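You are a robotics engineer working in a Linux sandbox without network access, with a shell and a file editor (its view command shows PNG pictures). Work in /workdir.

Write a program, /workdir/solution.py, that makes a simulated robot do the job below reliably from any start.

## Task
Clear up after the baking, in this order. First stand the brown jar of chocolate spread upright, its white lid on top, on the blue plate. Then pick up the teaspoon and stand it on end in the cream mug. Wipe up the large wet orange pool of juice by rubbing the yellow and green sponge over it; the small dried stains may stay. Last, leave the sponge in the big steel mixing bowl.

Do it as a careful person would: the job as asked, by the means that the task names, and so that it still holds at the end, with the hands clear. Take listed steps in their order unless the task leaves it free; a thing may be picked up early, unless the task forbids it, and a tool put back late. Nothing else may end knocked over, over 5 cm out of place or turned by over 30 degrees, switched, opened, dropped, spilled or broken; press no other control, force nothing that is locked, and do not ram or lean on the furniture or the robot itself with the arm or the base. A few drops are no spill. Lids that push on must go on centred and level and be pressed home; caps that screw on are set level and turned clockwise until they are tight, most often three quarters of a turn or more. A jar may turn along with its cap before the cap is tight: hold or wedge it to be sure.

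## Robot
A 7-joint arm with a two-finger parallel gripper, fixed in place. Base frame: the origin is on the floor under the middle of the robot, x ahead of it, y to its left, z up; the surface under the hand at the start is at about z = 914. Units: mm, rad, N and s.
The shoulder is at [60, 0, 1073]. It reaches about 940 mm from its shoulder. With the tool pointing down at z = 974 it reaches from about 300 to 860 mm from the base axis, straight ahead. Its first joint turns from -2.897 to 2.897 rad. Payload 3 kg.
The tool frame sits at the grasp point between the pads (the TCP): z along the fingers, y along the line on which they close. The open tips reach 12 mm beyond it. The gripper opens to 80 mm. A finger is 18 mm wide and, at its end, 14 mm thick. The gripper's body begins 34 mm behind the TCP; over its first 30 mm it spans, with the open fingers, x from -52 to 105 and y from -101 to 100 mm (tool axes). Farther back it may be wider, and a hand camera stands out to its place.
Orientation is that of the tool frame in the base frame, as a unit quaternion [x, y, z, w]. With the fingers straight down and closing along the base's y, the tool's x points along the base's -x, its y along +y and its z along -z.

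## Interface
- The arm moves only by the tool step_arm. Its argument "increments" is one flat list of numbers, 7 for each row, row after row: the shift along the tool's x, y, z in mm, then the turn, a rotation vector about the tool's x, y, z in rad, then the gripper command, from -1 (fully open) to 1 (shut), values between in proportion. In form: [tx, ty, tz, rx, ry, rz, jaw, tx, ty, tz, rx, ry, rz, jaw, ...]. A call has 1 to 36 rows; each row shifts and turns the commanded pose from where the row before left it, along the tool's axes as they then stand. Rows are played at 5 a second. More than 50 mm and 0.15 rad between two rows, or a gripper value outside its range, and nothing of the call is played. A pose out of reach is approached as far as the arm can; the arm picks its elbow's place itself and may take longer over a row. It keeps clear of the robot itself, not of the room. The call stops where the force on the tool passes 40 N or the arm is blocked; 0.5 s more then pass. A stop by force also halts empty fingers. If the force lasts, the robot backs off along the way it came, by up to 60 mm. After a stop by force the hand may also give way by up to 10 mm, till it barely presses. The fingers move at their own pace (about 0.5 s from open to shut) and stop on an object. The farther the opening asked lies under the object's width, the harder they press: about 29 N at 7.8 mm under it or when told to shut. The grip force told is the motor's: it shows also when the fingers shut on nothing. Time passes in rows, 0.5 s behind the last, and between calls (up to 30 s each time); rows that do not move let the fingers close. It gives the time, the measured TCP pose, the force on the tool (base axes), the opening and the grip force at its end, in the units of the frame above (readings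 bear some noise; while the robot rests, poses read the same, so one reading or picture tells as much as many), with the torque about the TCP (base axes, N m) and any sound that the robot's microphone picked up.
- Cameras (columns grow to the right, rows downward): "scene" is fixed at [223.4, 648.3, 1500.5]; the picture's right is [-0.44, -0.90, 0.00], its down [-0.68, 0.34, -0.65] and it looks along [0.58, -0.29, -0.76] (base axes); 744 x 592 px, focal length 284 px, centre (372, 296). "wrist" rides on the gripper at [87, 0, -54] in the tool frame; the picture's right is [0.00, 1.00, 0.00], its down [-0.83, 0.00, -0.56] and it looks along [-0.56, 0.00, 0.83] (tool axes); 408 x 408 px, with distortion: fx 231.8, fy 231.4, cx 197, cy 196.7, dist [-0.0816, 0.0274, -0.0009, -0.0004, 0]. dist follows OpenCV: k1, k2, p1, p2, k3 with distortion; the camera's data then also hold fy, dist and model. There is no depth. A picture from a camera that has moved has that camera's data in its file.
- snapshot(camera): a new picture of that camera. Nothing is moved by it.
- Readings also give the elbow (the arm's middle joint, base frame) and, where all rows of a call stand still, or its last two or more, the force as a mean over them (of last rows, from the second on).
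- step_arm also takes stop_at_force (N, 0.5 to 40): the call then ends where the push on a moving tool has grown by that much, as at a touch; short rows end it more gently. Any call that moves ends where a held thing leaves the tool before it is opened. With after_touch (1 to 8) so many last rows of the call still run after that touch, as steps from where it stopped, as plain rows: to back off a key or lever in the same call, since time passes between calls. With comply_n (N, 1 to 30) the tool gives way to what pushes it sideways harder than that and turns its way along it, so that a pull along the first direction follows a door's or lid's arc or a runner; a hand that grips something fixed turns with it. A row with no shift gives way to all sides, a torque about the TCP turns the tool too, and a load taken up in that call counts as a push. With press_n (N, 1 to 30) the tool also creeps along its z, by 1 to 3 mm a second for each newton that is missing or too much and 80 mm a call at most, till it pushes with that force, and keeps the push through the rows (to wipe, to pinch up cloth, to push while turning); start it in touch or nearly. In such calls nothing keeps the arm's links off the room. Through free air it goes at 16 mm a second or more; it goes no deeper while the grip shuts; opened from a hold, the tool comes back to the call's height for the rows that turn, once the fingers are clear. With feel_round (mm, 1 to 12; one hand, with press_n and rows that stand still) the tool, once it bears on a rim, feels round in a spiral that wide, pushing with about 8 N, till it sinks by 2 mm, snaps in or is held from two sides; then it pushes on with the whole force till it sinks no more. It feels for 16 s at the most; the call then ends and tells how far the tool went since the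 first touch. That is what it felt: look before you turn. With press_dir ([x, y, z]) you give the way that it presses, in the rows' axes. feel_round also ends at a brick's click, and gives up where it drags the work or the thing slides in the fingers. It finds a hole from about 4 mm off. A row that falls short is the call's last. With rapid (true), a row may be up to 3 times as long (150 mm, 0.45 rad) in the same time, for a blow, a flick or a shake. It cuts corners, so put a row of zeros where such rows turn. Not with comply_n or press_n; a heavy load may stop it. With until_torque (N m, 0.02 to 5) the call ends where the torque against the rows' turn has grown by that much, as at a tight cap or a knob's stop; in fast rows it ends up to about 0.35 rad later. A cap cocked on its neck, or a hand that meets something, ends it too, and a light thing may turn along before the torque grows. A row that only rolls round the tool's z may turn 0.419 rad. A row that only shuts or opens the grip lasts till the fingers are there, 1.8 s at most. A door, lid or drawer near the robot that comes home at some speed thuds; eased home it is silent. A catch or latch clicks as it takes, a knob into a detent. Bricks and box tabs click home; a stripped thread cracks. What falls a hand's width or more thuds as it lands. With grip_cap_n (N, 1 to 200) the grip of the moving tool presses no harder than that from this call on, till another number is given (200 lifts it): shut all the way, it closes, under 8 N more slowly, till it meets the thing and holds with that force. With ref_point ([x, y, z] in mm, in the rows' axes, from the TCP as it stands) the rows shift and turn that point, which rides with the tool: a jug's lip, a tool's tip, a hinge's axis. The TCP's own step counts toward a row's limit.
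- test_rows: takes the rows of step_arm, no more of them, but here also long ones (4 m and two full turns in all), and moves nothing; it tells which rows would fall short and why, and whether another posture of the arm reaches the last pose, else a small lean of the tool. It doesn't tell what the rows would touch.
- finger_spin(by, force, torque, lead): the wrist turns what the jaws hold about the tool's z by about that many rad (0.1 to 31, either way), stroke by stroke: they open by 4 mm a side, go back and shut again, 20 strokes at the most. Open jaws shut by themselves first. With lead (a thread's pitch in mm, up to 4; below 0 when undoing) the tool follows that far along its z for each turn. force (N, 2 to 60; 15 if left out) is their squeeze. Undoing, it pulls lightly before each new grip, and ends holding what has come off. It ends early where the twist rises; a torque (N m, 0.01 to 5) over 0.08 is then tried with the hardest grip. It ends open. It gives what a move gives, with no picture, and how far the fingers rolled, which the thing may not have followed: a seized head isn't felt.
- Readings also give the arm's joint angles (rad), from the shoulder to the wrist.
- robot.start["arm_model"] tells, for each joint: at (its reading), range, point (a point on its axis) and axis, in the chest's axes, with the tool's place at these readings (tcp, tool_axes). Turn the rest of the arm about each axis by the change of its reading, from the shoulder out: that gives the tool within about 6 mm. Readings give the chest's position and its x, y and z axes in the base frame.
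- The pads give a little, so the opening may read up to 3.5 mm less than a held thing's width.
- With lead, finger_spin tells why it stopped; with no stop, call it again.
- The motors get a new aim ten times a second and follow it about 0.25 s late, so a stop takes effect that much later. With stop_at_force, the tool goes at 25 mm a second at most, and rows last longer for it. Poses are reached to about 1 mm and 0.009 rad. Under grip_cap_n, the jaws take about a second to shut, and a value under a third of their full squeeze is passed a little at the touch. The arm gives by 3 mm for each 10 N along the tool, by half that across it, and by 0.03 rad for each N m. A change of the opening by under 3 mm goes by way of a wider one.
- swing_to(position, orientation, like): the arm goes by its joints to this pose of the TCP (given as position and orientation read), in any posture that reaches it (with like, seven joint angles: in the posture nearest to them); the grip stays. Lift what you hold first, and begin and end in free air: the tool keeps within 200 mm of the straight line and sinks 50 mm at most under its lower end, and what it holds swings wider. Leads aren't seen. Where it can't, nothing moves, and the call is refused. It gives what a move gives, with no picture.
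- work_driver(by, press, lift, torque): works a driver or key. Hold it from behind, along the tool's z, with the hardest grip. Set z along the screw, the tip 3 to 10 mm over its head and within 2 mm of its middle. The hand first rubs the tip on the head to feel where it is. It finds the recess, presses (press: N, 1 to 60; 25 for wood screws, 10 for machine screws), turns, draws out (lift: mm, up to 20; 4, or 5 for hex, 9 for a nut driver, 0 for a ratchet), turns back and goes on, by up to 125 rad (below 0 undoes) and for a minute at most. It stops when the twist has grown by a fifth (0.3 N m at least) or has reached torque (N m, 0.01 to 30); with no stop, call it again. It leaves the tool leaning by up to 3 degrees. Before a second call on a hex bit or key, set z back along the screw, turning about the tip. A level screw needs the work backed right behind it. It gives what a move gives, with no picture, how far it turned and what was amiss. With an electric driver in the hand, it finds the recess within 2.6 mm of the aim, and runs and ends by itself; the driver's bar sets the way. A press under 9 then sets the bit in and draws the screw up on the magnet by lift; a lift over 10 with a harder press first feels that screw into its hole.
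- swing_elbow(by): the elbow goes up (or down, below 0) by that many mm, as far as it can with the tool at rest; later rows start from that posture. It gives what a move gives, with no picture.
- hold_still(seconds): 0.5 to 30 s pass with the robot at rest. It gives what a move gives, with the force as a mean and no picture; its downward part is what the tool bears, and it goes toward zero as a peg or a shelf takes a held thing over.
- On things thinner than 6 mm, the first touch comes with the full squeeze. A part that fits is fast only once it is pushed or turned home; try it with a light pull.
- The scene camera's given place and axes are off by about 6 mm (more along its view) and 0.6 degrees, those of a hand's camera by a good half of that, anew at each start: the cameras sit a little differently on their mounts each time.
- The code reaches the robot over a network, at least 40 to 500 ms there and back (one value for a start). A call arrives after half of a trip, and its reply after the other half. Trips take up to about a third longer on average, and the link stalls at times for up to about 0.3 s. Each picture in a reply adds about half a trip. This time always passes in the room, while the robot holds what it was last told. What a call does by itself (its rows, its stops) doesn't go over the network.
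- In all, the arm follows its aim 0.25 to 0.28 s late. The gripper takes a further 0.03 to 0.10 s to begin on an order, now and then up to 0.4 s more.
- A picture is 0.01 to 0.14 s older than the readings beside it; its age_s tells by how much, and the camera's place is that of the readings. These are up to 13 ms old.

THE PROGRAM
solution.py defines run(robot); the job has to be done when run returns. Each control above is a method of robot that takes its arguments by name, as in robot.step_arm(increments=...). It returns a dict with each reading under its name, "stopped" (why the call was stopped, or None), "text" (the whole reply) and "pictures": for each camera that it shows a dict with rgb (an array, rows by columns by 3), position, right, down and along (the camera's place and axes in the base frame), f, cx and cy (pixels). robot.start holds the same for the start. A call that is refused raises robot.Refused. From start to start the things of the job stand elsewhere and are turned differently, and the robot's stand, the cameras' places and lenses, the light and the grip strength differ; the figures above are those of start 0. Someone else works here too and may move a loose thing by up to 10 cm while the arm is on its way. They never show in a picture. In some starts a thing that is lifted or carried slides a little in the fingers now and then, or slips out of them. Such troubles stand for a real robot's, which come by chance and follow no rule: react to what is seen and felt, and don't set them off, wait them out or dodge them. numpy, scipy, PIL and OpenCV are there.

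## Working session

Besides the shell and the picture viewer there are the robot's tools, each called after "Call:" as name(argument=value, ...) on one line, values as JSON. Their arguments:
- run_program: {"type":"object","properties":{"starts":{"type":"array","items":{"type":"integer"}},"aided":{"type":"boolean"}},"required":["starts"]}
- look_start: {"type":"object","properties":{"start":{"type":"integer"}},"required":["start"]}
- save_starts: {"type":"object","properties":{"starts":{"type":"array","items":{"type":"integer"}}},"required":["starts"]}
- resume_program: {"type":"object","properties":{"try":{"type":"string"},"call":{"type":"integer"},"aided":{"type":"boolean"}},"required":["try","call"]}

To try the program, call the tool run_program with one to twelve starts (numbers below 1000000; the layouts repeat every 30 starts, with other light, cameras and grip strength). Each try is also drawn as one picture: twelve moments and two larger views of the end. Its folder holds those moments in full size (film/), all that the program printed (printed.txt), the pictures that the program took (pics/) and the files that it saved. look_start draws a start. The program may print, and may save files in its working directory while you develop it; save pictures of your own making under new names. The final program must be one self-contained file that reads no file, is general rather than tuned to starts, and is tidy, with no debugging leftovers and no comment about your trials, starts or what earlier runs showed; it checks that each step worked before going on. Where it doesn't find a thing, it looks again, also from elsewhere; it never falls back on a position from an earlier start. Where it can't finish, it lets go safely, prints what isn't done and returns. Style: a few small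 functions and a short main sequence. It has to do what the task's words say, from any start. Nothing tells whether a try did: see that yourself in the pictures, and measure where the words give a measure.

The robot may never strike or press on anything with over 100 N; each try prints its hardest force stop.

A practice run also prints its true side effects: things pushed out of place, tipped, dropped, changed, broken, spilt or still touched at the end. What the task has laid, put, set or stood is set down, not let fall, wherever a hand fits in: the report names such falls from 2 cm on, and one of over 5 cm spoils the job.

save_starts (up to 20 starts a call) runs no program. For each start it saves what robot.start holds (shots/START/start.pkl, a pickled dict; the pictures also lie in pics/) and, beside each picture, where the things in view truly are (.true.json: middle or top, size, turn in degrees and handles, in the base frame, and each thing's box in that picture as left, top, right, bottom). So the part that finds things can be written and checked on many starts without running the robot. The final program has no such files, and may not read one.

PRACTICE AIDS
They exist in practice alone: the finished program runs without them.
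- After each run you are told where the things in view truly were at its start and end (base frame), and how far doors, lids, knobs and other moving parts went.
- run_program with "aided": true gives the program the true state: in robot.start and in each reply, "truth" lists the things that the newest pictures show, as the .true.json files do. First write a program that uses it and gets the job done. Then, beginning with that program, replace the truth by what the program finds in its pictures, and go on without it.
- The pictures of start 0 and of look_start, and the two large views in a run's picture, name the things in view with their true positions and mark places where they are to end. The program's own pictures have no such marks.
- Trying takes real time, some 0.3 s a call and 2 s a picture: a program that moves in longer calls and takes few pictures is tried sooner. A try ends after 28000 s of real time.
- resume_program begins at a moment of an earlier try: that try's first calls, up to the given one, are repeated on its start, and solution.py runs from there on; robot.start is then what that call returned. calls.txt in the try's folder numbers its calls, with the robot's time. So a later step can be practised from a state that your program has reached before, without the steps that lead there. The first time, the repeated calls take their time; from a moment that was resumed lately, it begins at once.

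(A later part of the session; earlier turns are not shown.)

```bash
cd /workdir; sed -n 1,420p solution.py
```

```text
"""Clear up after the baking: jar onto the plate, spoon into the mug, wipe the juice, sponge into the bowl.

Lengths are in mm and angles in rad, in the base frame. A pose of the hand is (x, y, z, yaw, lean):
yaw is the heading of the hand's camera side, and lean swings the fingers from straight down to that side.
"""
from collections import namedtuple
from contextlib import suppress
from itertools import product

import cv2
import numpy as np
from scipy import ndimage
from scipy.optimize import least_squares
from scipy.spatial import cKDTree
from scipy.spatial.transform import Rotation

COUNTER = 914.0
SHOULDER = np.array([60.0, 0.0, 1073.0])
UP = np.array([0.0, 0.0, 1.0])
TRAVEL_Z, SWING_Z = COUNTER + 240, COUNTER + 285
CUPBOARD_Z, CUPBOARD_RANGE = COUNTER + 415, 680.0    # wall cupboards hang over the back of the counter

LID_RADIUS, LID_HEIGHT, JAR_HEIGHT, JAR_GRIP = 35.8, 19.0, 113.0, 11.0    # it is gripped so far below its top
PLATE_RADIUS, PLATE_RIM, PLATE_FLOOR = 99.0, COUNTER + 19, COUNTER + 6
BOWL_RADIUS, BOWL_RIM, BOWL_FLOOR = 129.0, COUNTER + 124, COUNTER + 4
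MUG_RADIUS, MUG_HANDLE, MUG_RIM, MUG_FLOOR = 39.0, 69.0, COUNTER + 95, COUNTER + 7
SPOON_LENGTH, SPOON_OPENING = 140.0, 36.0
SPONGE_HEIGHT = 32.0
ENOUGH_ROOM = 12.0


class Trouble(Exception):
    """A step did not go as planned."""


# ---------------------------------------------------------------- moving

def heading(angle):
    return np.array([np.cos(angle), np.sin(angle), 0.0])


def bearing(point):
    return np.arctan2(point[1] - SHOULDER[1], point[0] - SHOULDER[0])


def apart(a, b):
    return np.hypot(a[0] - b[0], a[1] - b[1])


def alike(a, b):
    return apart(a, b) < 6 and np.abs(a - b)[3:].max() < 0.1


def axes(pose):
    return Rotation.from_euler("ZYX", [pose[3], -pose[4], np.pi]).as_matrix()


def pose_at(point, z, yaw=None, lean=0.0):
    """A pose over the point, its yaw wound into the wrist's range; by default the camera looks outward."""
    inward = bearing(point) + np.pi
    twist = 0.0 if yaw is None else (yaw - inward + 2.35) % (2 * np.pi) - 2.35
    return np.array([point[0], point[1], z, inward + twist, lean])


def shifted(pose, shift):
    return pose + np.r_[shift, 0.0, 0.0]


def ducked(pose, floor=COUNTER):
    """The pose, lowered to keep the top of the wrist under the cupboards, but not below the floor."""
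    crown = pose[:3] - 290 * axes(pose)[:, 2] + 45 * abs(np.sin(pose[4])) * UP
    ceiling = CUPBOARD_Z + 2 * max(0.0, CUPBOARD_RANGE - np.hypot(*crown[:2]))
    return shifted(pose, np.clip(ceiling - crown[2], floor - pose[2], 0.0) * UP)


def line(start, end, step=40.0, turn=0.13):
    count = max(np.linalg.norm((end - start)[:3]) / step, np.linalg.norm((end - start)[3:]) / turn)
    return list(np.linspace(start, end, max(1, int(np.ceil(count - 1e-6))) + 1)[1:])


def arc(start, end, step=40.0):
    """Poses from start to end on a way that bends round the shoulder."""
    path = line(start, end, step * 0.8)
    angles = np.linspace(bearing(start), bearing(end), len(path) + 1)[1:]
    ranges = np.linspace(apart(start, SHOULDER), apart(end, SHOULDER), len(path) + 1)[1:]
    return [np.r_[(SHOULDER + r * heading(a))[:2], pose[2:]] for pose, a, r in zip(path, angles, ranges)]


def twist_of(pose):
    return pose[3] - bearing(pose) - np.pi


def hub(pose, twist):
    """A pose in the free air, between this one and the base, at which the arm can change its posture."""
    outward = np.clip(bearing(pose), -1.6, 1.6)
    return np.r_[(SHOULDER + 510 * heading(outward))[:2], SWING_Z, outward + np.pi + twist, 0.0]


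def way_in(pose):
    """Poses that lead up from the pose and in to the free air in front of the cupboards.

    The hand straightens on the way; only fingers that point outward keep some of their lean.
    """
    top = np.r_[pose[:2], max(pose[2], TRAVEL_Z), pose[3:]]
    inner = shifted(top, min(0.0, 540 - apart(pose, SHOULDER)) * heading(bearing(pose)))
    inner[4] = np.clip(pose[4], -0.45, 0.45) if pose[4] * np.cos(twist_of(pose)) < 0 else 0.0
    return [ducked(step, pose[2]) for step in line(pose, top) + line(top, inner)]


class Arm:
    """The arm and its gripper; keeps track of the commanded pose."""

    def __init__(self, robot):
        self.robot, self.state, self.jaw = robot, robot.start, -1.0
        self.take_measured_pose()

    def measured(self):
        return np.array(self.state["position"]), Rotation.from_quat(self.state["orientation"]).as_matrix()

    def take_measured_pose(self):
        self.position, self.frame = self.measured()
        yaw, lean = np.arctan2(self.frame[0, 1], -self.frame[1, 1]), np.arctan2(self.frame[2, 0], -self.frame[2, 2])
        self.pose = pose_at(self.position, self.position[2], yaw, lean)

    def arrive(self, state, pose):
        """Take in the reply to a move; False if the arm was stopped or fell short."""
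        self.state = state
        position, frame = self.measured()
        miss, turn = position - pose[:3], Rotation.from_matrix(axes(pose).T @ frame).as_rotvec()
        if state["stopped"] or np.linalg.norm(miss) > 4 or np.linalg.norm(turn) > 0.03:
            self.take_measured_pose()
        else:
            self.pose, self.position = pose, pose[:3] + 0.6 * miss
            self.frame = axes(pose) @ Rotation.from_rotvec(0.3 * turn).as_matrix()
        return not state["stopped"] and "short by" not in state["text"]

    def rows(self, path):
        rows, position, frame = [], self.position, self.frame
        for pose in path:
            turn = Rotation.from_matrix(frame.T @ axes(pose)).as_rotvec()
            rows += [*frame.T @ (pose[:3] - position), *turn, self.jaw]
            position, frame = pose[:3], axes(pose)
        return [float(value) for value in rows]

    def follow(self, path, **options):
        """Play the poses; False if the arm was stopped or fell short."""
        path = [pose for a, b in zip([self.pose] + path, path) for pose in line(a, b, 46.0, 0.135)]
        for first in range(0, len(path), 36):
            part = path[first:first + 36]
            if not self.arrive(self.robot.step_arm(increments=self.rows(part), **options), part[-1]):
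                return False
        return True

    def move(self, *poses, step=40.0):
        if not self.follow([pose for a, b in zip((self.pose,) + poses, poses) for pose in line(a, b, step)]):
            raise Trouble(f"the arm stopped on its way ({self.state['stopped'] or 'out of reach'})")

    def swing(self, pose):
        """Go to a pose in the free air by the joints, ending with the elbow up."""
        like = [float(bearing(pose)), -0.2, 0.0, 1.9, 0.0, 1.35, float(-twist_of(pose))]
        state = self.robot.swing_to(position=pose[:3].tolist(), like=like,
                                    orientation=Rotation.from_matrix(axes(pose)).as_quat().tolist())
        if not self.arrive(state, pose):
            raise Trouble(f"the arm stopped in a swing ({state['stopped']})")

    def travel(self, pose):
        """Go to the pose by way of the free air; wide turns of the wrist are made there, and odd postures undone."""
        upper_roll, fore_roll = np.abs(self.state["joint angles"])[[2, 4]]
        if abs(twist_of(pose) - twist_of(self.pose)) > 0.9 or upper_roll > 0.7 or fore_roll > 1.5:
            self.follow(way_in(self.pose) + [hub(self.pose, twist_of(self.pose))])
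            if self.state["stopped"] or self.pose[2] < TRAVEL_Z - 40:
                raise Trouble("the arm did not get out into the free air")
            self.swing(hub(self.pose, twist_of(pose)))
        if min(self.pose[2], pose[2]) >= TRAVEL_Z:
            self.move(*arc(self.pose, pose))
        else:
            leave, come = way_in(self.pose), way_in(pose)[::-1]
            self.move(*leave, *arc(leave[-1], come[0]), *come[1:], pose)

    def retrace(self, way_back):
        """Leave a low place by the way that led there."""
        self.move(*[pose for pose in way_back if pose[2] > self.pose[2] + 5] or [self.pose], step=25)

    def feel(self, pose, force, step=5.0):
        """Go slowly to the pose; True if something was touched on the way."""
        return not self.follow(line(self.pose, pose, step), stop_at_force=force)

    def touch_down(self, pose):
        """Go down till the fingertips touch the counter, which they are expected to at the pose; True if they do."""
        return not self.feel(shifted(pose, 4 * UP), 3) and self.feel(shifted(pose, -5 * UP), 3, 1.5)

    def grip(self, opening, **options):
        """Set the fingers' opening (0 shuts them) and return what it reads once they have come to rest."""
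        self.jaw = 1 - min(opening, 80) / 40.0
        for _ in range(4):
            marks = np.array([opening, self.state["width"]])
            if self.follow([self.pose] * 3, **options) and np.abs(marks - self.state["width"]).min() < 2:
                break
        return self.state["width"]

    def release(self, opening):
        """Open the fingers without scraping their tips over the counter."""
        if self.pose[2] < COUNTER + 20:
            self.move(shifted(self.pose, 2 * UP))
        self.grip(opening)

    def holds(self):
        return self.state["grasp_force"] > 1 and self.state["width"] > 0.6


# ---------------------------------------------------------------- seeing

Top = namedtuple("Top", "light red yellow glare step")


class View:
    """A picture with its camera.

    light, red and yellow are log colours, taken relative to the counter's; glare marks what is washed out.
    """

    def __init__(self, picture, mount=np.zeros(6), in_front=()):
        self.picture = picture
        self.set_mount(mount)
        free = np.ones(picture["rgb"].shape[:2], np.uint8)
        for corners in in_front:
            cv2.fillConvexPoly(free, cv2.convexHull(self.project(corners).astype(np.int32)), 0)
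        self.free = np.pad(cv2.erode(free, np.ones((9, 9)))[1:-1, 1:-1], 1)
        rgb = blur(picture["rgb"].astype(np.float32), 0.6)
        r, g, b = np.log(rgb + 8).transpose(2, 0, 1)
        light, tints = (r + g + b) / 3, np.stack([r - g, g - b])
        self.glare = ramp(rgb.mean(axis=2), 240, 253)
        grey = (self.free > 0) & (np.abs(tints).max(axis=0) < 0.22)
        self.light = light - np.percentile(light[grey], 75)
        grey &= self.glare < 0.3
        white = np.median(tints[:, grey & (light >= np.median(light[grey]))], axis=1)
        self.red, self.yellow = tints - white[:, None, None] * (1 - self.glare)

    def set_mount(self, mount):
        """Correct the camera's given place by a shift and a turn, both in its own axes."""
        frame = np.column_stack([self.picture[axis] for axis in ("right", "down", "along")])
        self.position = self.picture["position"] + frame @ mount[:3]
        self.frame = frame @ Rotation.from_rotvec(mount[3:]).as_matrix()

    def project(self, points):
        lens, local = self.picture, (points - self.position) @ self.frame
        k1, k2, p1, p2, _ = lens.get("dist", np.zeros(5))
        x, y = (np.clip(local[..., axis] / np.maximum(local[..., 2], 1e-3), -3, 3) for axis in (0, 1))
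        r2 = np.minimum(x * x + y * y, 2.0)
        swell = 1 + k1 * r2 + k2 * r2 * r2
        column = x * swell + 2 * p1 * x * y + p2 * (r2 + 2 * x * x)
        row = y * swell + 2 * p2 * x * y + p1 * (r2 + 2 * y * y)
        return np.stack([lens["cx"] + lens["f"] * column, lens["cy"] + lens.get("fy", lens["f"]) * row], axis=-1)


def read(image, pixels):
    return cv2.remap(image.astype(np.float32), pixels.astype(np.float32), None, cv2.INTER_LINEAR,
                     borderMode=cv2.BORDER_REPLICATE)


def blur(image, sigma):
    return cv2.GaussianBlur(image, (0, 0), sigma)


def ramp(values, low, high):
    return np.clip((values - low) / (high - low), 0, 1)


def grain(image):
    """The image's edges as complex numbers whose angle is twice the edge's direction."""
    return (cv2.Sobel(image, -1, 1, 0) + 1j * cv2.Sobel(image, -1, 0, 1)) ** 2 / 64


def blue(top):
    return ramp(-top.yellow, 0.15, 0.3) * ramp(-top.red, 0.03, 0.12)


def green_or_yellow(top):
    green = ramp(-top.red, 0.2, 0.35) * ramp(top.yellow, 0.1, 0.2) * ramp(-top.light, 0.3, 0.5)
    return np.maximum(green, ramp(top.yellow - 2 * np.abs(top.red), 0.3, 0.5))


def orange(top):
    return ramp(top.red + top.yellow + 0.45 * np.minimum(top.light, 0), 0.05, 0.15) * ramp(top.red, 0.02, 0.07)


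def cream(top):
    tint = blur(top.yellow - top.red + 0.05 * np.clip(top.light, -0.6, 0), 1.0)
    return ramp(tint, 0.015, 0.05) * ramp(-np.abs(top.red - 0.05), -0.1, -0.07) * ramp(-top.yellow, -0.4, -0.3)


def bright(top):
    return ramp(top.light, -0.45, -0.05)


def bare(top):
    return ramp(-np.abs(top.light), -0.4, -0.25) * ramp(-np.hypot(top.red, top.yellow), -0.12, -0.07)


def steel(top):
    return ramp(-top.light, 0.0, 0.3) * ramp(-np.hypot(top.red, top.yellow), -0.4, -0.25)


def shiny(top):
    level = np.clip(160 + 100 * top.light, 0, 255).astype(np.uint8)
    ground = cv2.medianBlur(level, 2 * int(30 / top.step) + 1).astype(np.float32)
    tint = ramp(top.red, -0.15, -0.08) * ramp(-top.yellow, -0.4, -0.25)
    return ramp(np.abs(level - ground), 5, 25) * ramp(ground, 95, 115) * tint


def ring(radius):
    return np.array([radius * heading(a) for a in np.arange(48) * np.pi / 24])


def mirrored(half):
    return np.r_[half, np.array(half)[::-1] * [1, -1, 1]]


def placed(points, place):
    """The points of a model, turned and shifted to a place (x, y, yaw)."""
    return Rotation.from_rotvec(place[2] * UP).apply(points) + [place[0], place[1], 0.0]


SPOON_BOWL = np.array([[47 + 23.5 * np.cos(a), 14.5 * np.sin(a), 3 - 2.5 * np.cos(a)]
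                       for a in np.linspace(2.9, -2.9, 36)])
SPOON_SIDE = np.array([[x, 0, -depth] for x, depth in (
    (-6, -1.7), (0, -1.7), (6, -1.6), (11, -1.3), (15, -0.7), (19, 0.6), (23, 2.8), (27, 5), (31, 6.5), (36, 7.7),
    (42, 8.8), (48, 9.7), (54, 10.5), (60, 11.1), (65, 11.6), (68, 12), (70, 12.9), (68.5, 14.2), (67, 15.3),
    (65, 16.4), (62, 17.6), (58, 18.6), (53, 19), (47, 18.4), (41, 17.2), (36, 15.7), (32, 14), (29, 12.3),
    (26.5, 10.4), (24.5, 8.3), (23, 6.2), (21, 4.2), (18.5, 2.6), (15, 1.4), (11, 0.9), (6, 0.6), (0, 0.5))])
SPOON_HANDLE = np.array([[-70, 2, -5], [-67, 4.2, -5], [-40, 3.9, -2], [-10, 3.1, 3], [21, 2.3, 6]])
SPOON_LINE = np.linspace([-65, 0, 0], [60, 0, 0], 11)
SPONGE_TOP = mirrored([[45, 30, 0], [-45, 30, 0]])

# A thing is found by its outline at height z, its colour (down to a depth) and a margin of other colours round it.
# It looks the same again after a turn by its period, and it counts as seen from its least score on.
Thing = namedtuple("Thing", "name outline z colour margin period least depth", defaults=(0,))
JAR = Thing("jar", ring(LID_RADIUS), BOWL_FLOOR + JAR_HEIGHT, bright, 40, 0, 0.55)
BOWL = Thing("bowl", ring(BOWL_RADIUS), BOWL_RIM, steel, 20, 0, 0.28)
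PLATE = Thing("plate", ring(PLATE_RADIUS), PLATE_RIM, blue, 20, 0, 0.4)
MUG = Thing("mug", ring(MUG_RADIUS - 3), MUG_RIM, cream, 20, 0, 0.33, depth=92)
SPOON = Thing("spoon", mirrored([*SPOON_HANDLE, *SPOON_BOWL[:18]]), COUNTER + 8, shiny, 14, 2 * np.pi, 0.46)
SPONGE = Thing("sponge", SPONGE_TOP, COUNTER + SPONGE_HEIGHT, green_or_yellow, 12, np.pi, 0.55)
POOL = Thing("pool", ring(45), COUNTER, orange, 45, 0, 0.42)


def patch(centre, half, z, step):
    ticks = np.arange(-half, half + step / 2, step)
    x, y = np.meshgrid(centre[0] + ticks, centre[1] + ticks)
    return np.stack([x, y, np.full_like(x, z)], axis=-1)


def from_above(views, colour, grid):
    """The colour and the edges that the views agree on over a level grid."""
    weights, colours, edges = [], [], []
    for view in views:
        pixels, step = view.project(grid), grid[0, 1, 0] - grid[0, 0, 0]
        top = Top(*(read(image, pixels) for image in (view.light, view.red, view.yellow, view.glare)), step)
        edge = grain(top.light) + 2 * grain(top.yellow)
        weights.append(cv2.erode(read(view.free, pixels), np.ones((3, 3))))
        colours.append(colour(top))
        edges.append(edge / (np.abs(edge) + 0.03 ** 2))
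    weights = weights / np.maximum(np.sum(weights, axis=0), 0.7 * len(views))
    return (weights * colours).sum(axis=0), (weights * edges).sum(axis=0)


def template(thing, yaw, step):
    """Kernels that answer to the thing's colour and to its edges."""
    half = int((np.linalg.norm(thing.outline, axis=1).max() + thing.margin) / step) + 3
    mask = np.zeros((2 * half + 1,) * 2, np.uint8)
    corners = placed(thing.outline, (0, 0, yaw))[:, :2] / step + half
    cv2.fillPoly(mask, [np.round(16 * corners).astype(np.int32)], 255, cv2.LINE_AA, 4)
    inside = blur(mask.astype(np.float32) / 255, 0.5)
    away = step * ndimage.distance_transform_edt(inside < 0.5)
    around = (away > 2) & (away < thing.margin)
    edge = grain(inside)
    return inside / inside.sum() - around / around.sum(), edge / np.abs(edge).sum()


def match(views, thing, centre, half, yaws, step, avoid=()):
    """The best place (x, y, yaw) for the thing within half of the centre, and its score from 0 to 1."""
    border = len(template(thing, 0, step)[0]) // 2
    grid = patch(centre, (half // step + border) * step, thing.z, step)
    colour, edges = from_above(views, thing.colour, grid)
    if thing.depth:
        below = from_above(views, lambda top: np.maximum(thing.colour(top), top.glare), grid - thing.depth * UP)[0]
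        colour *= 0.3 + 0.7 * below
    allowed = np.pad(np.ones(np.array(colour.shape) - 2 * border, bool), border)
    spots = np.moveaxis(grid, -1, 0)
    allowed &= (np.abs(apart(spots, SHOULDER) - 600) < 360) & (np.abs(bearing(spots)) < 2.0)
    for spot in avoid:
        allowed &= apart(spots, spot) > 60
    best = (np.r_[centre[:2], 0.0], 0.0)
    for yaw in yaws:
        by_colour, by_edge = template(thing, yaw, step)
        tint = cv2.filter2D(colour, -1, by_colour)
        shape = cv2.filter2D(edges.real, -1, by_edge.real) + cv2.filter2D(edges.imag, -1, by_edge.imag)
        scores = np.sqrt(tint.clip(0) * shape.clip(0)) * allowed
        if scores.max() > best[1]:
            best = (np.r_[grid.reshape(-1, 3)[scores.argmax(), :2], yaw], scores.max())
    return best


def locate(views, thing, centre, half, avoid=()):
    """Match the thing roughly, then finely."""
    step = 2.5 if thing.period else 4.0
    place, score = match(views, thing, centre, half, np.arange(0, thing.period + 0.01, 0.1), step, avoid)
    yaws = place[2] + np.linspace(-0.09, 0.09, 7) if thing.period else [0.0]
    place, fine_score = match(views, thing, place, 8, yaws, 1.5)
    return place, max(score, fine_score)


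def lid_edges(view, lid, reach):
    """Points on the lid's outline, their normals in the picture and the edge pixels within reach of them."""
    circle = ring(LID_RADIUS)
    points = circle - LID_HEIGHT * UP * (circle @ (view.position - lid) > LID_RADIUS ** 2)[:, None]
    pixels = view.project(lid + points)
    ahead = view.project(lid + points + np.cross(UP, circle) / 50) - pixels
    normals = ahead[:, ::-1] * [-1, 1] / np.linalg.norm(ahead, axis=1, keepdims=True)
    lines = pixels[:, None] + np.arange(-reach, reach + 0.1, 0.25)[:, None] * normals[:, None]
```

```bash
cd /workdir; sed -n 420,800p solution.py
```

```text
    lines = pixels[:, None] + np.arange(-reach, reach + 0.1, 0.25)[:, None] * normals[:, None]
    whiteness = np.exp(view.light) + 2 * np.clip(view.yellow, -0.2, 0.08)
    drop = -ndimage.gaussian_filter1d(read(whiteness, lines), 4, order=1, mode="nearest")
    found = (drop.max(axis=1) > 0.006) & (read(view.free, lines).min(axis=1) > 0.99)
    return points[found], normals[found], lines[np.arange(len(lines)), drop.argmax(axis=1)][found]


def fit_lid(views, lid, mount, mount_doubt):
    """Fit the top of the lid and the camera's mount to the views; also gives the share of edges that agree."""
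    def misses(values):
        for view in views:
            view.set_mount(values[3:])
        return np.concatenate([np.sum((view.project(values[:3] + points) - pixels) * normals, axis=1)
                               for view, (points, normals, pixels) in zip(views, edges)])
    values = guess = np.r_[lid, mount]
    doubt = np.r_[50, 50, 2, mount_doubt * np.array([3, 3, 5, 0.004, 0.004, 0.004])]
    for reach in (14, 7, 3):
        edges = [lid_edges(view, values[:3], reach) for view in views]
        values = least_squares(lambda v: np.r_[misses(v), (v - guess) / doubt], values, x_scale=doubt,
                               loss="soft_l1", f_scale=reach / 6).x
    return values[:3], values[3:], np.sum(np.abs(misses(values)) < 1.5) / (48 * len(views))


def support(views, curves, spread):
    """How well the edges that the views share follow each curve (n by m by 3) in the last one, from -1 to 1."""
    pixels = views[-1].project(curves)
    ahead = np.gradient(pixels, axis=1) @ [1, 1j]
    edges = np.array([grain(view.light) + 2 * grain(view.yellow) + 2 * grain(view.red) for view in views])
    edges = np.mean(edges / (np.abs(edges) + 0.012 ** 2), axis=0)
    found = read(blur(edges.real, spread), pixels) + 1j * read(blur(edges.imag, spread), pixels)
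    return -np.mean((found * np.conj(ahead) / (ahead + 1e-9)).real * read(views[-1].free, pixels), axis=1)


def fit_held_spoon(views, position, frame, tip, axis, side):
    """The held spoon's tip and axis in the tool's axes, given what they were, and the score of the fit.

    With side 0 the fingers hold the handle's edges; with 1 or -1 it has rolled over and lies flat between them.
    """
    grip = np.array([-2.0, 0.0, 10.0])
    outline = (SPOON_SIDE if side else SPOON_BOWL) - [SPOON_LENGTH / 2, 0, 0]
    best = before = np.array([np.arctan2(axis[2], axis[0]), 0.0, (tip - grip) @ axis])
    for spans, counts, spread in (((0.8, 0.06, 28), (65, 7, 29), 1.5), ((0.06, 0.02, 4), (13, 9, 13), 0.6)):
        tries = best + np.array(list(product(*map(np.linspace, -np.array(spans), spans, counts))))
        turns = Rotation.from_euler("YZX", tries * [-1, 1, 0] + [0, 0, np.pi - side * np.pi / 2]).as_matrix()
        tips = grip + tries[:, 2:] * turns[:, :, 0]
        curves = np.einsum("nij,mj->nmi", turns, outline) + tips[:, None]
        scores = support(views, curves @ frame.T + position, spread)
        pick = np.argmax(scores - np.abs(tries - before) @ [0.1, 0.0, 0.003])
        best = tries[pick]
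    return tips[pick] + [0, 12.0 * side, 0], turns[pick, :, 0], scores[pick]


def handle_scores(mug, view):
    """How well the view shows thin handles that lean on the mug's rim and stick out, in rows by where they lean."""
    angles, offsets, handles = np.arange(0, 2 * np.pi, 0.06), (-24, -12, 0, 12, 24), []
    for angle, rim, ahead, aside in product(angles, (28, 34), offsets, offsets):
        foot = np.r_[mug[:2], MUG_FLOOR] + ahead * heading(angle) + aside * heading(angle + np.pi / 2)
        rest = np.r_[mug[:2], MUG_RIM] + rim * heading(angle)
        along = (rest - foot) / np.linalg.norm(rest - foot)
        handles.append(np.linspace(rest + 3 * along, foot + (SPOON_LENGTH - 3) * along, 20))
    return support([view], np.array(handles), 0.8).reshape(len(angles), -1)


def wet_spots(view, centre):
    """Points of the orange patch round the centre."""
    grid = patch(centre, 130, COUNTER, 2.0)
    labels = ndimage.label(from_above([view], orange, grid)[0] > 0.5)[0]
    middle = labels[50:81, 50:81]
    return grid[ndimage.binary_fill_holes(labels == np.bincount(middle[middle > 0], minlength=2)[1:].argmax() + 1)]


def bare_counter(views, centre, spoon):
    """Spots within easy reach where the counter is bare but for the spoon, and the border of the bare stretches."""
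    grid = patch(centre, 440, COUNTER, 3.0)
    seen = from_above(views, lambda top: np.ones_like(top.light), grid)[0]
    colour, edges = from_above(views, bare, grid)
    free = (seen > 0.5) & (colour > 0.85 * seen) & (np.abs(edges) < 0.3 * seen)
    if spoon is not None:
        free |= cKDTree(placed(SPOON_LINE, spoon)[:, :2]).query(grid[..., :2])[0] < 22
    free = ndimage.median_filter(free, 5)
    spots = grid[::7, ::7][ndimage.binary_erosion(free, iterations=8)[::7, ::7]]
    near = (np.abs(apart(spots.T, SHOULDER) - 520) < 160) & (np.abs(bearing(spots.T)) < 1.75)
    return spots[near], grid[free & ~ndimage.binary_erosion(free)]


def agreement(views, pixels):
    """How alike the views' fine detail is at their pixels (views by levels by rows by columns), up to 1."""
    details = [view.light - blur(view.light, 3) for view in views]
    scores = []
    for level in zip(*pixels):
        seen = np.array([read(view.free, spots) for view, spots in zip(views, level)])
        values = seen * [read(detail, spots) for detail, spots in zip(details, level)]
        own = (values ** 2).sum(axis=0)
        shared = (values.sum(axis=0) ** 2 - own) / np.maximum(seen.sum(axis=0) - 1, 2.5)
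        scores.append(blur(shared, 1.8) / (blur(own, 1.8) + 4 * 0.012 ** 2))
    return np.array(scores)


def standing_points(views, centre):
    """Points on whatever stands on the counter: where the views agree at one height better than at any other."""
    grids = np.array([patch(centre, 440, z, 4.0) for z in np.arange(COUNTER, COUNTER + 300, 8)])
    pixels = [view.project(grids) for view in views]
    scores = agreement(views, pixels)
    likely, rivals = scores > 0.4, []
    for spots in pixels:
        cells, best = tuple(np.clip(spots[likely] / 3, 0, 199).astype(int).T), np.zeros((200, 200))
        np.maximum.at(best, cells, scores[likely])
        rivals.append(best[cells])
    lag = np.ones(scores.shape)
    lag[likely] = np.sort(rivals, axis=0)[-2] - scores[likely]
    solid = (scores > 0.55) & (lag < 0.05)
    solid &= ndimage.uniform_filter(solid.astype(float), 3) > 0.2
    solid = ndimage.binary_dilation(solid, np.ones((1, 3, 3)), 3, lag < 0.15)
    tops = np.where(solid, grids[..., 2], 0).max(axis=0)
    under = (grids[..., 2] <= tops) & (tops > COUNTER + 20)
    under &= ~ndimage.binary_erosion(under, iterations=2)
    return grids[:, ::2, ::2][under[:, ::2, ::2]]


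# ---------------------------------------------------------------- planning

# way leads down to the grip and leaves the hand so much room; tip and axis are the spoon's, in the tool's axes.
Grip = namedtuple("Grip", "room way opening tip axis", defaults=(None, None))

SPONGE_BOX = np.array([[-45, -30, -10], [45, 30, 22]])    # about a tool that holds it by its middle


def hand_boxes(opening):
    """The hand as boxes (low corner, high corner) in the tool's axes."""
    gap = opening / 2
    return np.array([
        [[-10, gap, -8], [10, gap + 16, 12]], [[-10, -gap - 16, -8], [10, -gap, 12]],
        [[-11, gap, -34], [11, gap + 28, -8]], [[-11, -gap - 28, -34], [11, -gap, -8]],
        [[-22, -102, -60], [22, 102, -34]], [[-32, -104, -105], [32, 104, -60]],
        [[-53, -30, -105], [-30, 30, -55]], [[72, -18, -88], [112, 18, -48]],
        [[30, -10, -125], [95, 10, -72]], [[-55, -55, -290], [55, 55, -105]]], float)


def corners_of(box):
    return np.array(list(product(*box.T)))


def box_gaps(pose, boxes, points):
    """The distance of each point from boxes that ride with the tool."""
    local = ((points - pose[:3]) @ axes(pose))[:, None]
    return np.linalg.norm(np.maximum(np.maximum(boxes[:, 0] - local, local - boxes[:, 1]), 0), axis=2).min(axis=1)


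def sponge_gaps(sponge, points):
    """The distance of each point from the sponge, as it lies at a place (x, y, yaw)."""
    return box_gaps(pose_at(sponge, COUNTER + 22, sponge[2]), SPONGE_BOX[None], points)


def forearm(pose):
    """Roughly where the elbow and the wrist are, with the elbow up; None if the arm can't take the pose."""
    along = axes(pose)[:, 2]
    flange = pose[:3] - 207 * along
    across = heading(bearing(flange) + np.pi / 2)
    side = np.cross(across, along)
    wrist = flange + 88 * side / np.linalg.norm(side)
    span = np.linalg.norm(wrist - SHOULDER)
    if not 250 < span < 712:
        return None
    out = (wrist - SHOULDER) / span
    ahead = (span ** 2 + 327 ** 2 - 393 ** 2) / (2 * span)
    elbow = SHOULDER + ahead * out + np.sqrt(327 ** 2 - ahead ** 2) * np.cross(out, across)
    bend = np.arctan2(np.cross(wrist - elbow, along) @ across, (wrist - elbow) @ along) - 0.21
    return (elbow, wrist) if bend > -0.48 else None


def room(poses, opening, points, held=()):
    """How much room the forearm, the hand and boxes that it holds have at these poses; below 0 if out of reach."""
    least, boxes = 100.0, np.array([*hand_boxes(opening), *held])
    for pose in poses:
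        joints = forearm(pose)
        if joints is None:
            return -50.0
        elbow, wrist = joints
        bone = elbow - wrist
        share = np.clip((points - wrist) @ bone / (bone @ bone), 0, 1)
        beside = np.linalg.norm(points - wrist - share[:, None] * bone, axis=1).min() - 70
        near = points[np.linalg.norm(points - pose[:3] + 120 * axes(pose)[:, 2], axis=1) < 240]
        least = box_gaps(pose, boxes, near).min(initial=min(least, beside))
    return least


def wall(centre, radius, top, foot_radius=None):
    """Points on the side of a round thing that stands on the counter."""
    points = []
    for z in np.arange(top, COUNTER, -10.0):
        share = np.sqrt((z - COUNTER) / (top - COUNTER))
        r = radius if foot_radius is None else foot_radius + (radius - foot_radius) * share
        points += [[*(centre[:2] + r * heading(a)[:2]), z] for a in np.arange(0, 2 * np.pi, 9 / r)]
    return np.array(points)


def way_down(pose, opening, points, held=()):
    """The roomiest way down to the pose and back up with what is then held, as (room, poses from the top)."""
    low = [shifted(pose, 25 * UP), pose]
    gap, ways = room(low, opening, points), []
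    for drift in [np.zeros(3)] + [50 * heading(a) for a in np.arange(6) * np.pi / 3]:
        high = [shifted(pose, 110 * UP + drift), shifted(pose, 80 * UP + drift), shifted(pose, 50 * UP + drift / 2)]
        between = [(a + b) / 2 for a, b in zip(high, high[1:] + low)]
        ways.append((min(gap, room(high + between, opening, points, held)), high + low))
        if gap <= 0 or ways[-1][0] >= min(gap, ENOUGH_ROOM):
            break
    return max(ways, key=lambda way: way[0])


def spoon_grip(spoon, back, lean, points, flip=0.0, skew=0.0):
    """A grip this far behind the spoon's middle; with a skew the closing fingers turn the spoon into line."""
    point = np.r_[spoon[:2], COUNTER + 7] - back * heading(spoon[2])
    tips = 12 * np.cos(lean) + 9 * abs(np.sin(lean))
    pose = pose_at(point, COUNTER + tips + 1, spoon[2] + skew + flip, lean)
    axis = axes(pose).T @ heading(spoon[2] + skew)
    tip = axes(pose).T @ (point - pose[:3]) + (SPOON_LENGTH / 2 + back) * axis
    opening = SPOON_OPENING + 30 * skew ** 2
    scoop = [[tip - length * axis] * 2 for length in (0, 20, 40)]
    return Grip(*way_down(pose, opening, points, scoop), opening, tip, axis)


def spoon_stands(mug, tip, axis, points):
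    """Ways to stand the held spoon in the mug, as (merit, poses from over the mug into it), the best first."""
    stands = []
    for turn, slope, rise in product((0, 0.3, -0.3, 0.6, -0.6), (0.0, 0.15, 0.3), (0, 10)):
        outward = bearing(mug) + turn
        pose = pose_at(mug, 0, outward + np.pi, slope - np.arctan2(axis[0], axis[2]))
        foot = np.r_[mug[:2], MUG_FLOOR + rise] - 40 * slope * heading(outward)
        pose[:3] = foot - axes(pose) @ tip
        over = shifted(pose, np.r_[mug[:2], MUG_RIM + 25] - foot)
        gap = room([pose, (pose + over) / 2, over], 30, points)
        stands.append((min(gap, ENOUGH_ROOM) - 0.5 * rise - 8 * slope - 3 * abs(turn), [over, pose]))
    return sorted(stands, key=lambda stand: -stand[0])


def best_first(rated):
    return [plan for _, plan in sorted(rated, key=lambda pair: -pair[0])]


def grips_to_stand(spoon, mug, points):
    """Slanted grips on the handle from which the spoon can be stood in the mug, the best first."""
    rated = []
    for lean, back in product((0.7, 0.55, 0.4), (34.0, 42.0)):
        grip = spoon_grip(spoon, back, lean, points)
        if grip.room >= ENOUGH_ROOM:
            merit = spoon_stands(mug, grip.tip, grip.axis, points)[0][0] - wrist_strain(grip.way[-1])
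            if merit > 2:
                rated.append((merit + 0.3 * min(grip.room, 30) - 5 * abs(lean - 0.55) - 0.15 * back, grip))
    return best_first(rated)


def grips_to_shift(spoon, mug, points):
    """Any grips that get the spoon out of a tight place, the best first; none turns it under the mug's handle."""
    rated = []
    for askew in (0.0, 0.35, 0.7, 1.0):
        for back, lean, flip, skew in product((28, 45, 15, 0, 56), (0, 0.3, -0.3), (0, np.pi), {askew, -askew}):
            grip = spoon_grip(spoon, back, lean, points, flip, skew)
            scoop = spoon - back * heading(spoon[2]) + (back + 50) * heading(spoon[2] + skew)
            crowding = max(0, 0.6 * (98 - apart(scoop, mug)), 20 - apart(points.T, scoop).min())
            strain = 10 * abs(lean) + 12 * askew + 0.2 * abs(back - 32) + wrist_strain(grip.way[-1]) + crowding
            if grip.room > 3 and back + 18 * askew < 64:
                rated.append((1.5 * min(grip.room, ENOUGH_ROOM + 3) - strain, grip))
        if any(merit > 10 for merit, _ in rated):
            break
    return best_first(rated)


def wrist_strain(pose):
    """A cost that grows as the last joint nears its stops."""
    return 25 * max(0.0, abs(twist_of(pose) - 0.8) - 2.2) ** 2


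def way_to_lay_spoon(grip, spots, border, mug, points):
    """A way down that lays the held spoon on one of the spots, within the border, for a grip at a slant."""
    flip, others = 0.0 if grip.axis[0] > 0 else np.pi, cKDTree(np.r_[border, points][:, :2])
    rated = []
    for spot, twist in product(spots, np.arange(-1.6, 2.9, 0.4)):
        spoon = np.r_[spot[:2], bearing(spot) + np.pi + twist]
        gap = others.query(placed(SPOON_LINE, spoon)[:, :2])[0].min()
        if gap > 25:
            rated.append((min(gap, 50) - 3 * abs(twist - 0.6) - 0.07 * apart(spot, grip.way[-1]), spoon))
    for needed, spoon in product((2 * ENOUGH_ROOM, ENOUGH_ROOM), best_first(rated)):
        pose = pose_at(spoon, 0, spoon[2] + flip, grip.way[-1][4])
        pose[:3] = np.r_[spoon[:2], COUNTER + 7] + SPOON_LENGTH / 2 * heading(spoon[2]) - axes(pose) @ grip.tip
        if wrist_strain(pose) < 2 and room([pose], SPOON_OPENING, points) > needed:
            gap, way = way_down(pose, SPOON_OPENING, points)
            if gap > ENOUGH_ROOM and any(regrip.room > needed for regrip in grips_to_stand(spoon, mug, points)):
                return way
    raise Trouble("there is no free place on the counter")


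def lane_to_free_spoon(spoon, spots, border, points):
    """A lane along which shut fingertips, set on the spoon's back, draw it from a tight place to one of the spots."""
    def gain(shift):
        return min(others.query((body + share * shift)[:, :2])[0].min() / share for share in (0.25, 0.5, 0.75, 1))
    others, body = cKDTree(np.r_[border, points][:, :2]), placed(SPOON_LINE, spoon)
    shifts = [(spot - spoon) * [1, 1, 0] for spot in spots if 50 < apart(spot, spoon) < 140]
    for shift in sorted(shifts, key=gain, reverse=True)[:3]:
        lanes = [np.linspace(point, point + shift, 4) for point in body[1::2]]
        merit, best = max((roomiest_yaw(lane, COUNTER + 20, 0, points)[0], k) for k, lane in enumerate(lanes))
        if merit > 0:
            return lanes[best]
    raise Trouble("there is no room to get at the spoon")


def sponge_grips(sponge, points):
    """Grips across the sponge, the best first."""
    rated = []
    for flip, along, opening in product((0, np.pi), (0, 12, -12), (80, 74)):
        pose = pose_at(np.r_[sponge[:2], 0] + along * heading(sponge[2]), COUNTER + 22, sponge[2] + flip)
        grip = Grip(*way_down(pose, opening, points), opening)
        if grip.room > 0:
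            rated.append((min(grip.room, 18) - 0.3 * abs(along) + 0.3 * opening - wrist_strain(pose), grip))
    return best_first(rated)


def sponge_shift(sponge, pool, points):
    """The shift, roughly towards the pool, that brings the sponge past the points to where it can be gripped."""
    def merit(shift):
        gap = min(sponge_gaps(sponge + share * shift, points).min() for share in np.linspace(0.2, 1, 5))
        grip_room = max((grip.room for grip in sponge_grips(sponge + shift, points)), default=0)
        return 2 * min(gap, 15) + min(grip_room, 25) - 0.04 * np.linalg.norm(shift)
    towards = np.arctan2(*(pool - sponge)[1::-1])
    shifts = [length * heading(towards + turn) for length in (45, 80, 120) for turn in np.linspace(-1.5, 1.5, 11)]
    return max(shifts, key=merit)


def roomiest_yaw(spots, z, opening, points):
    """The yaw that leaves the hand most room while it passes over the spots at this height, as (merit, yaw)."""
    def merit(twist):
        yaw = bearing(spots.mean(axis=0)) + np.pi + twist
        poses = [pose_at(spot, z + rise, yaw) for spot in spots for rise in (0, 35, 70)]
        return min(room(poses, opening, points), 30) - 2 * abs(twist - 0.5), yaw
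    return max(map(merit, np.arange(-1.25, 3.1, 0.25)))


def overlook(point, aside=0.0):
    """A pose from which the hand's camera looks down on the point."""
    outward, reaches = np.clip(bearing(point), -1.8, 1.8), (250, 400, 560, 830)
    reach = np.interp(apart(point, SHOULDER), reaches, (400, 400, 560, 660))
    lean = np.interp(apart(point, SHOULDER), reaches, (0.45, 0.0, 0.0, -0.4))
    spot = SHOULDER + reach * heading(outward) + aside * heading(outward + np.pi / 2)
    return ducked(pose_at(spot, COUNTER + 300, None, lean))


def jar_pose(point, z):
    """A pose whose fingers point outward, so that the arm reaches far with the jar upright."""
    return pose_at(point, z, bearing(point), 0.45)


def wiping_lanes(spots, crosswise):
    """The turning points of a zigzag over the spots."""
    centre = spots.mean(axis=0)
    angle = np.radians(cv2.minAreaRect(spots[:, :2].astype(np.float32))[2]) + crosswise * np.pi / 2
    along, across = heading(angle), heading(angle + np.pi / 2)
    ends, sides = (spots - centre) @ along, (spots - centre) @ across
    lanes = np.linspace(0.75 * sides.min(), 0.75 * sides.max(), int(np.ptp(sides) / 40) + 2)
    return np.array([centre + lane * across + 0.9 * end * along
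                     for k, lane in enumerate(lanes) for end in (ends.min(), ends.max())[::(-1) ** k]])


# ---------------------------------------------------------------- the job

SWEEP = ((380, 325, -0.22), (520, 315, -0.18), (450, 355, 0), (520, 315, 0.18), (380, 325, 0.22))  # reach, rise, turn
SEEN_FROM_AFAR = ("jar", "bowl", "plate", "sponge")


class Kitchen:
    """The arm, its cameras and what they have shown so far."""

    def __init__(self, robot):
        self.robot, self.arm = robot, Arm(robot)
        self.mount = np.zeros(6)
        self.places, self.clutter, self.spots, self.border, self.pool = {}, None, None, None, None
        self.way_back, self.failed_grips, self.empty_mug, self.spoon_at_mug = None, [], None, False

    def look(self, *held):
        """A view from the hand; what is hidden by the fingers, or by boxes that they hold, is masked."""
        position, frame = self.arm.measured()
        in_front = [corners_of(box) @ frame.T + position for box in (*hand_boxes(self.arm.state["width"])[:5], *held)]
        return View(self.robot.snapshot(camera="wrist")["pictures"]["wrist"], self.mount, in_front)
```

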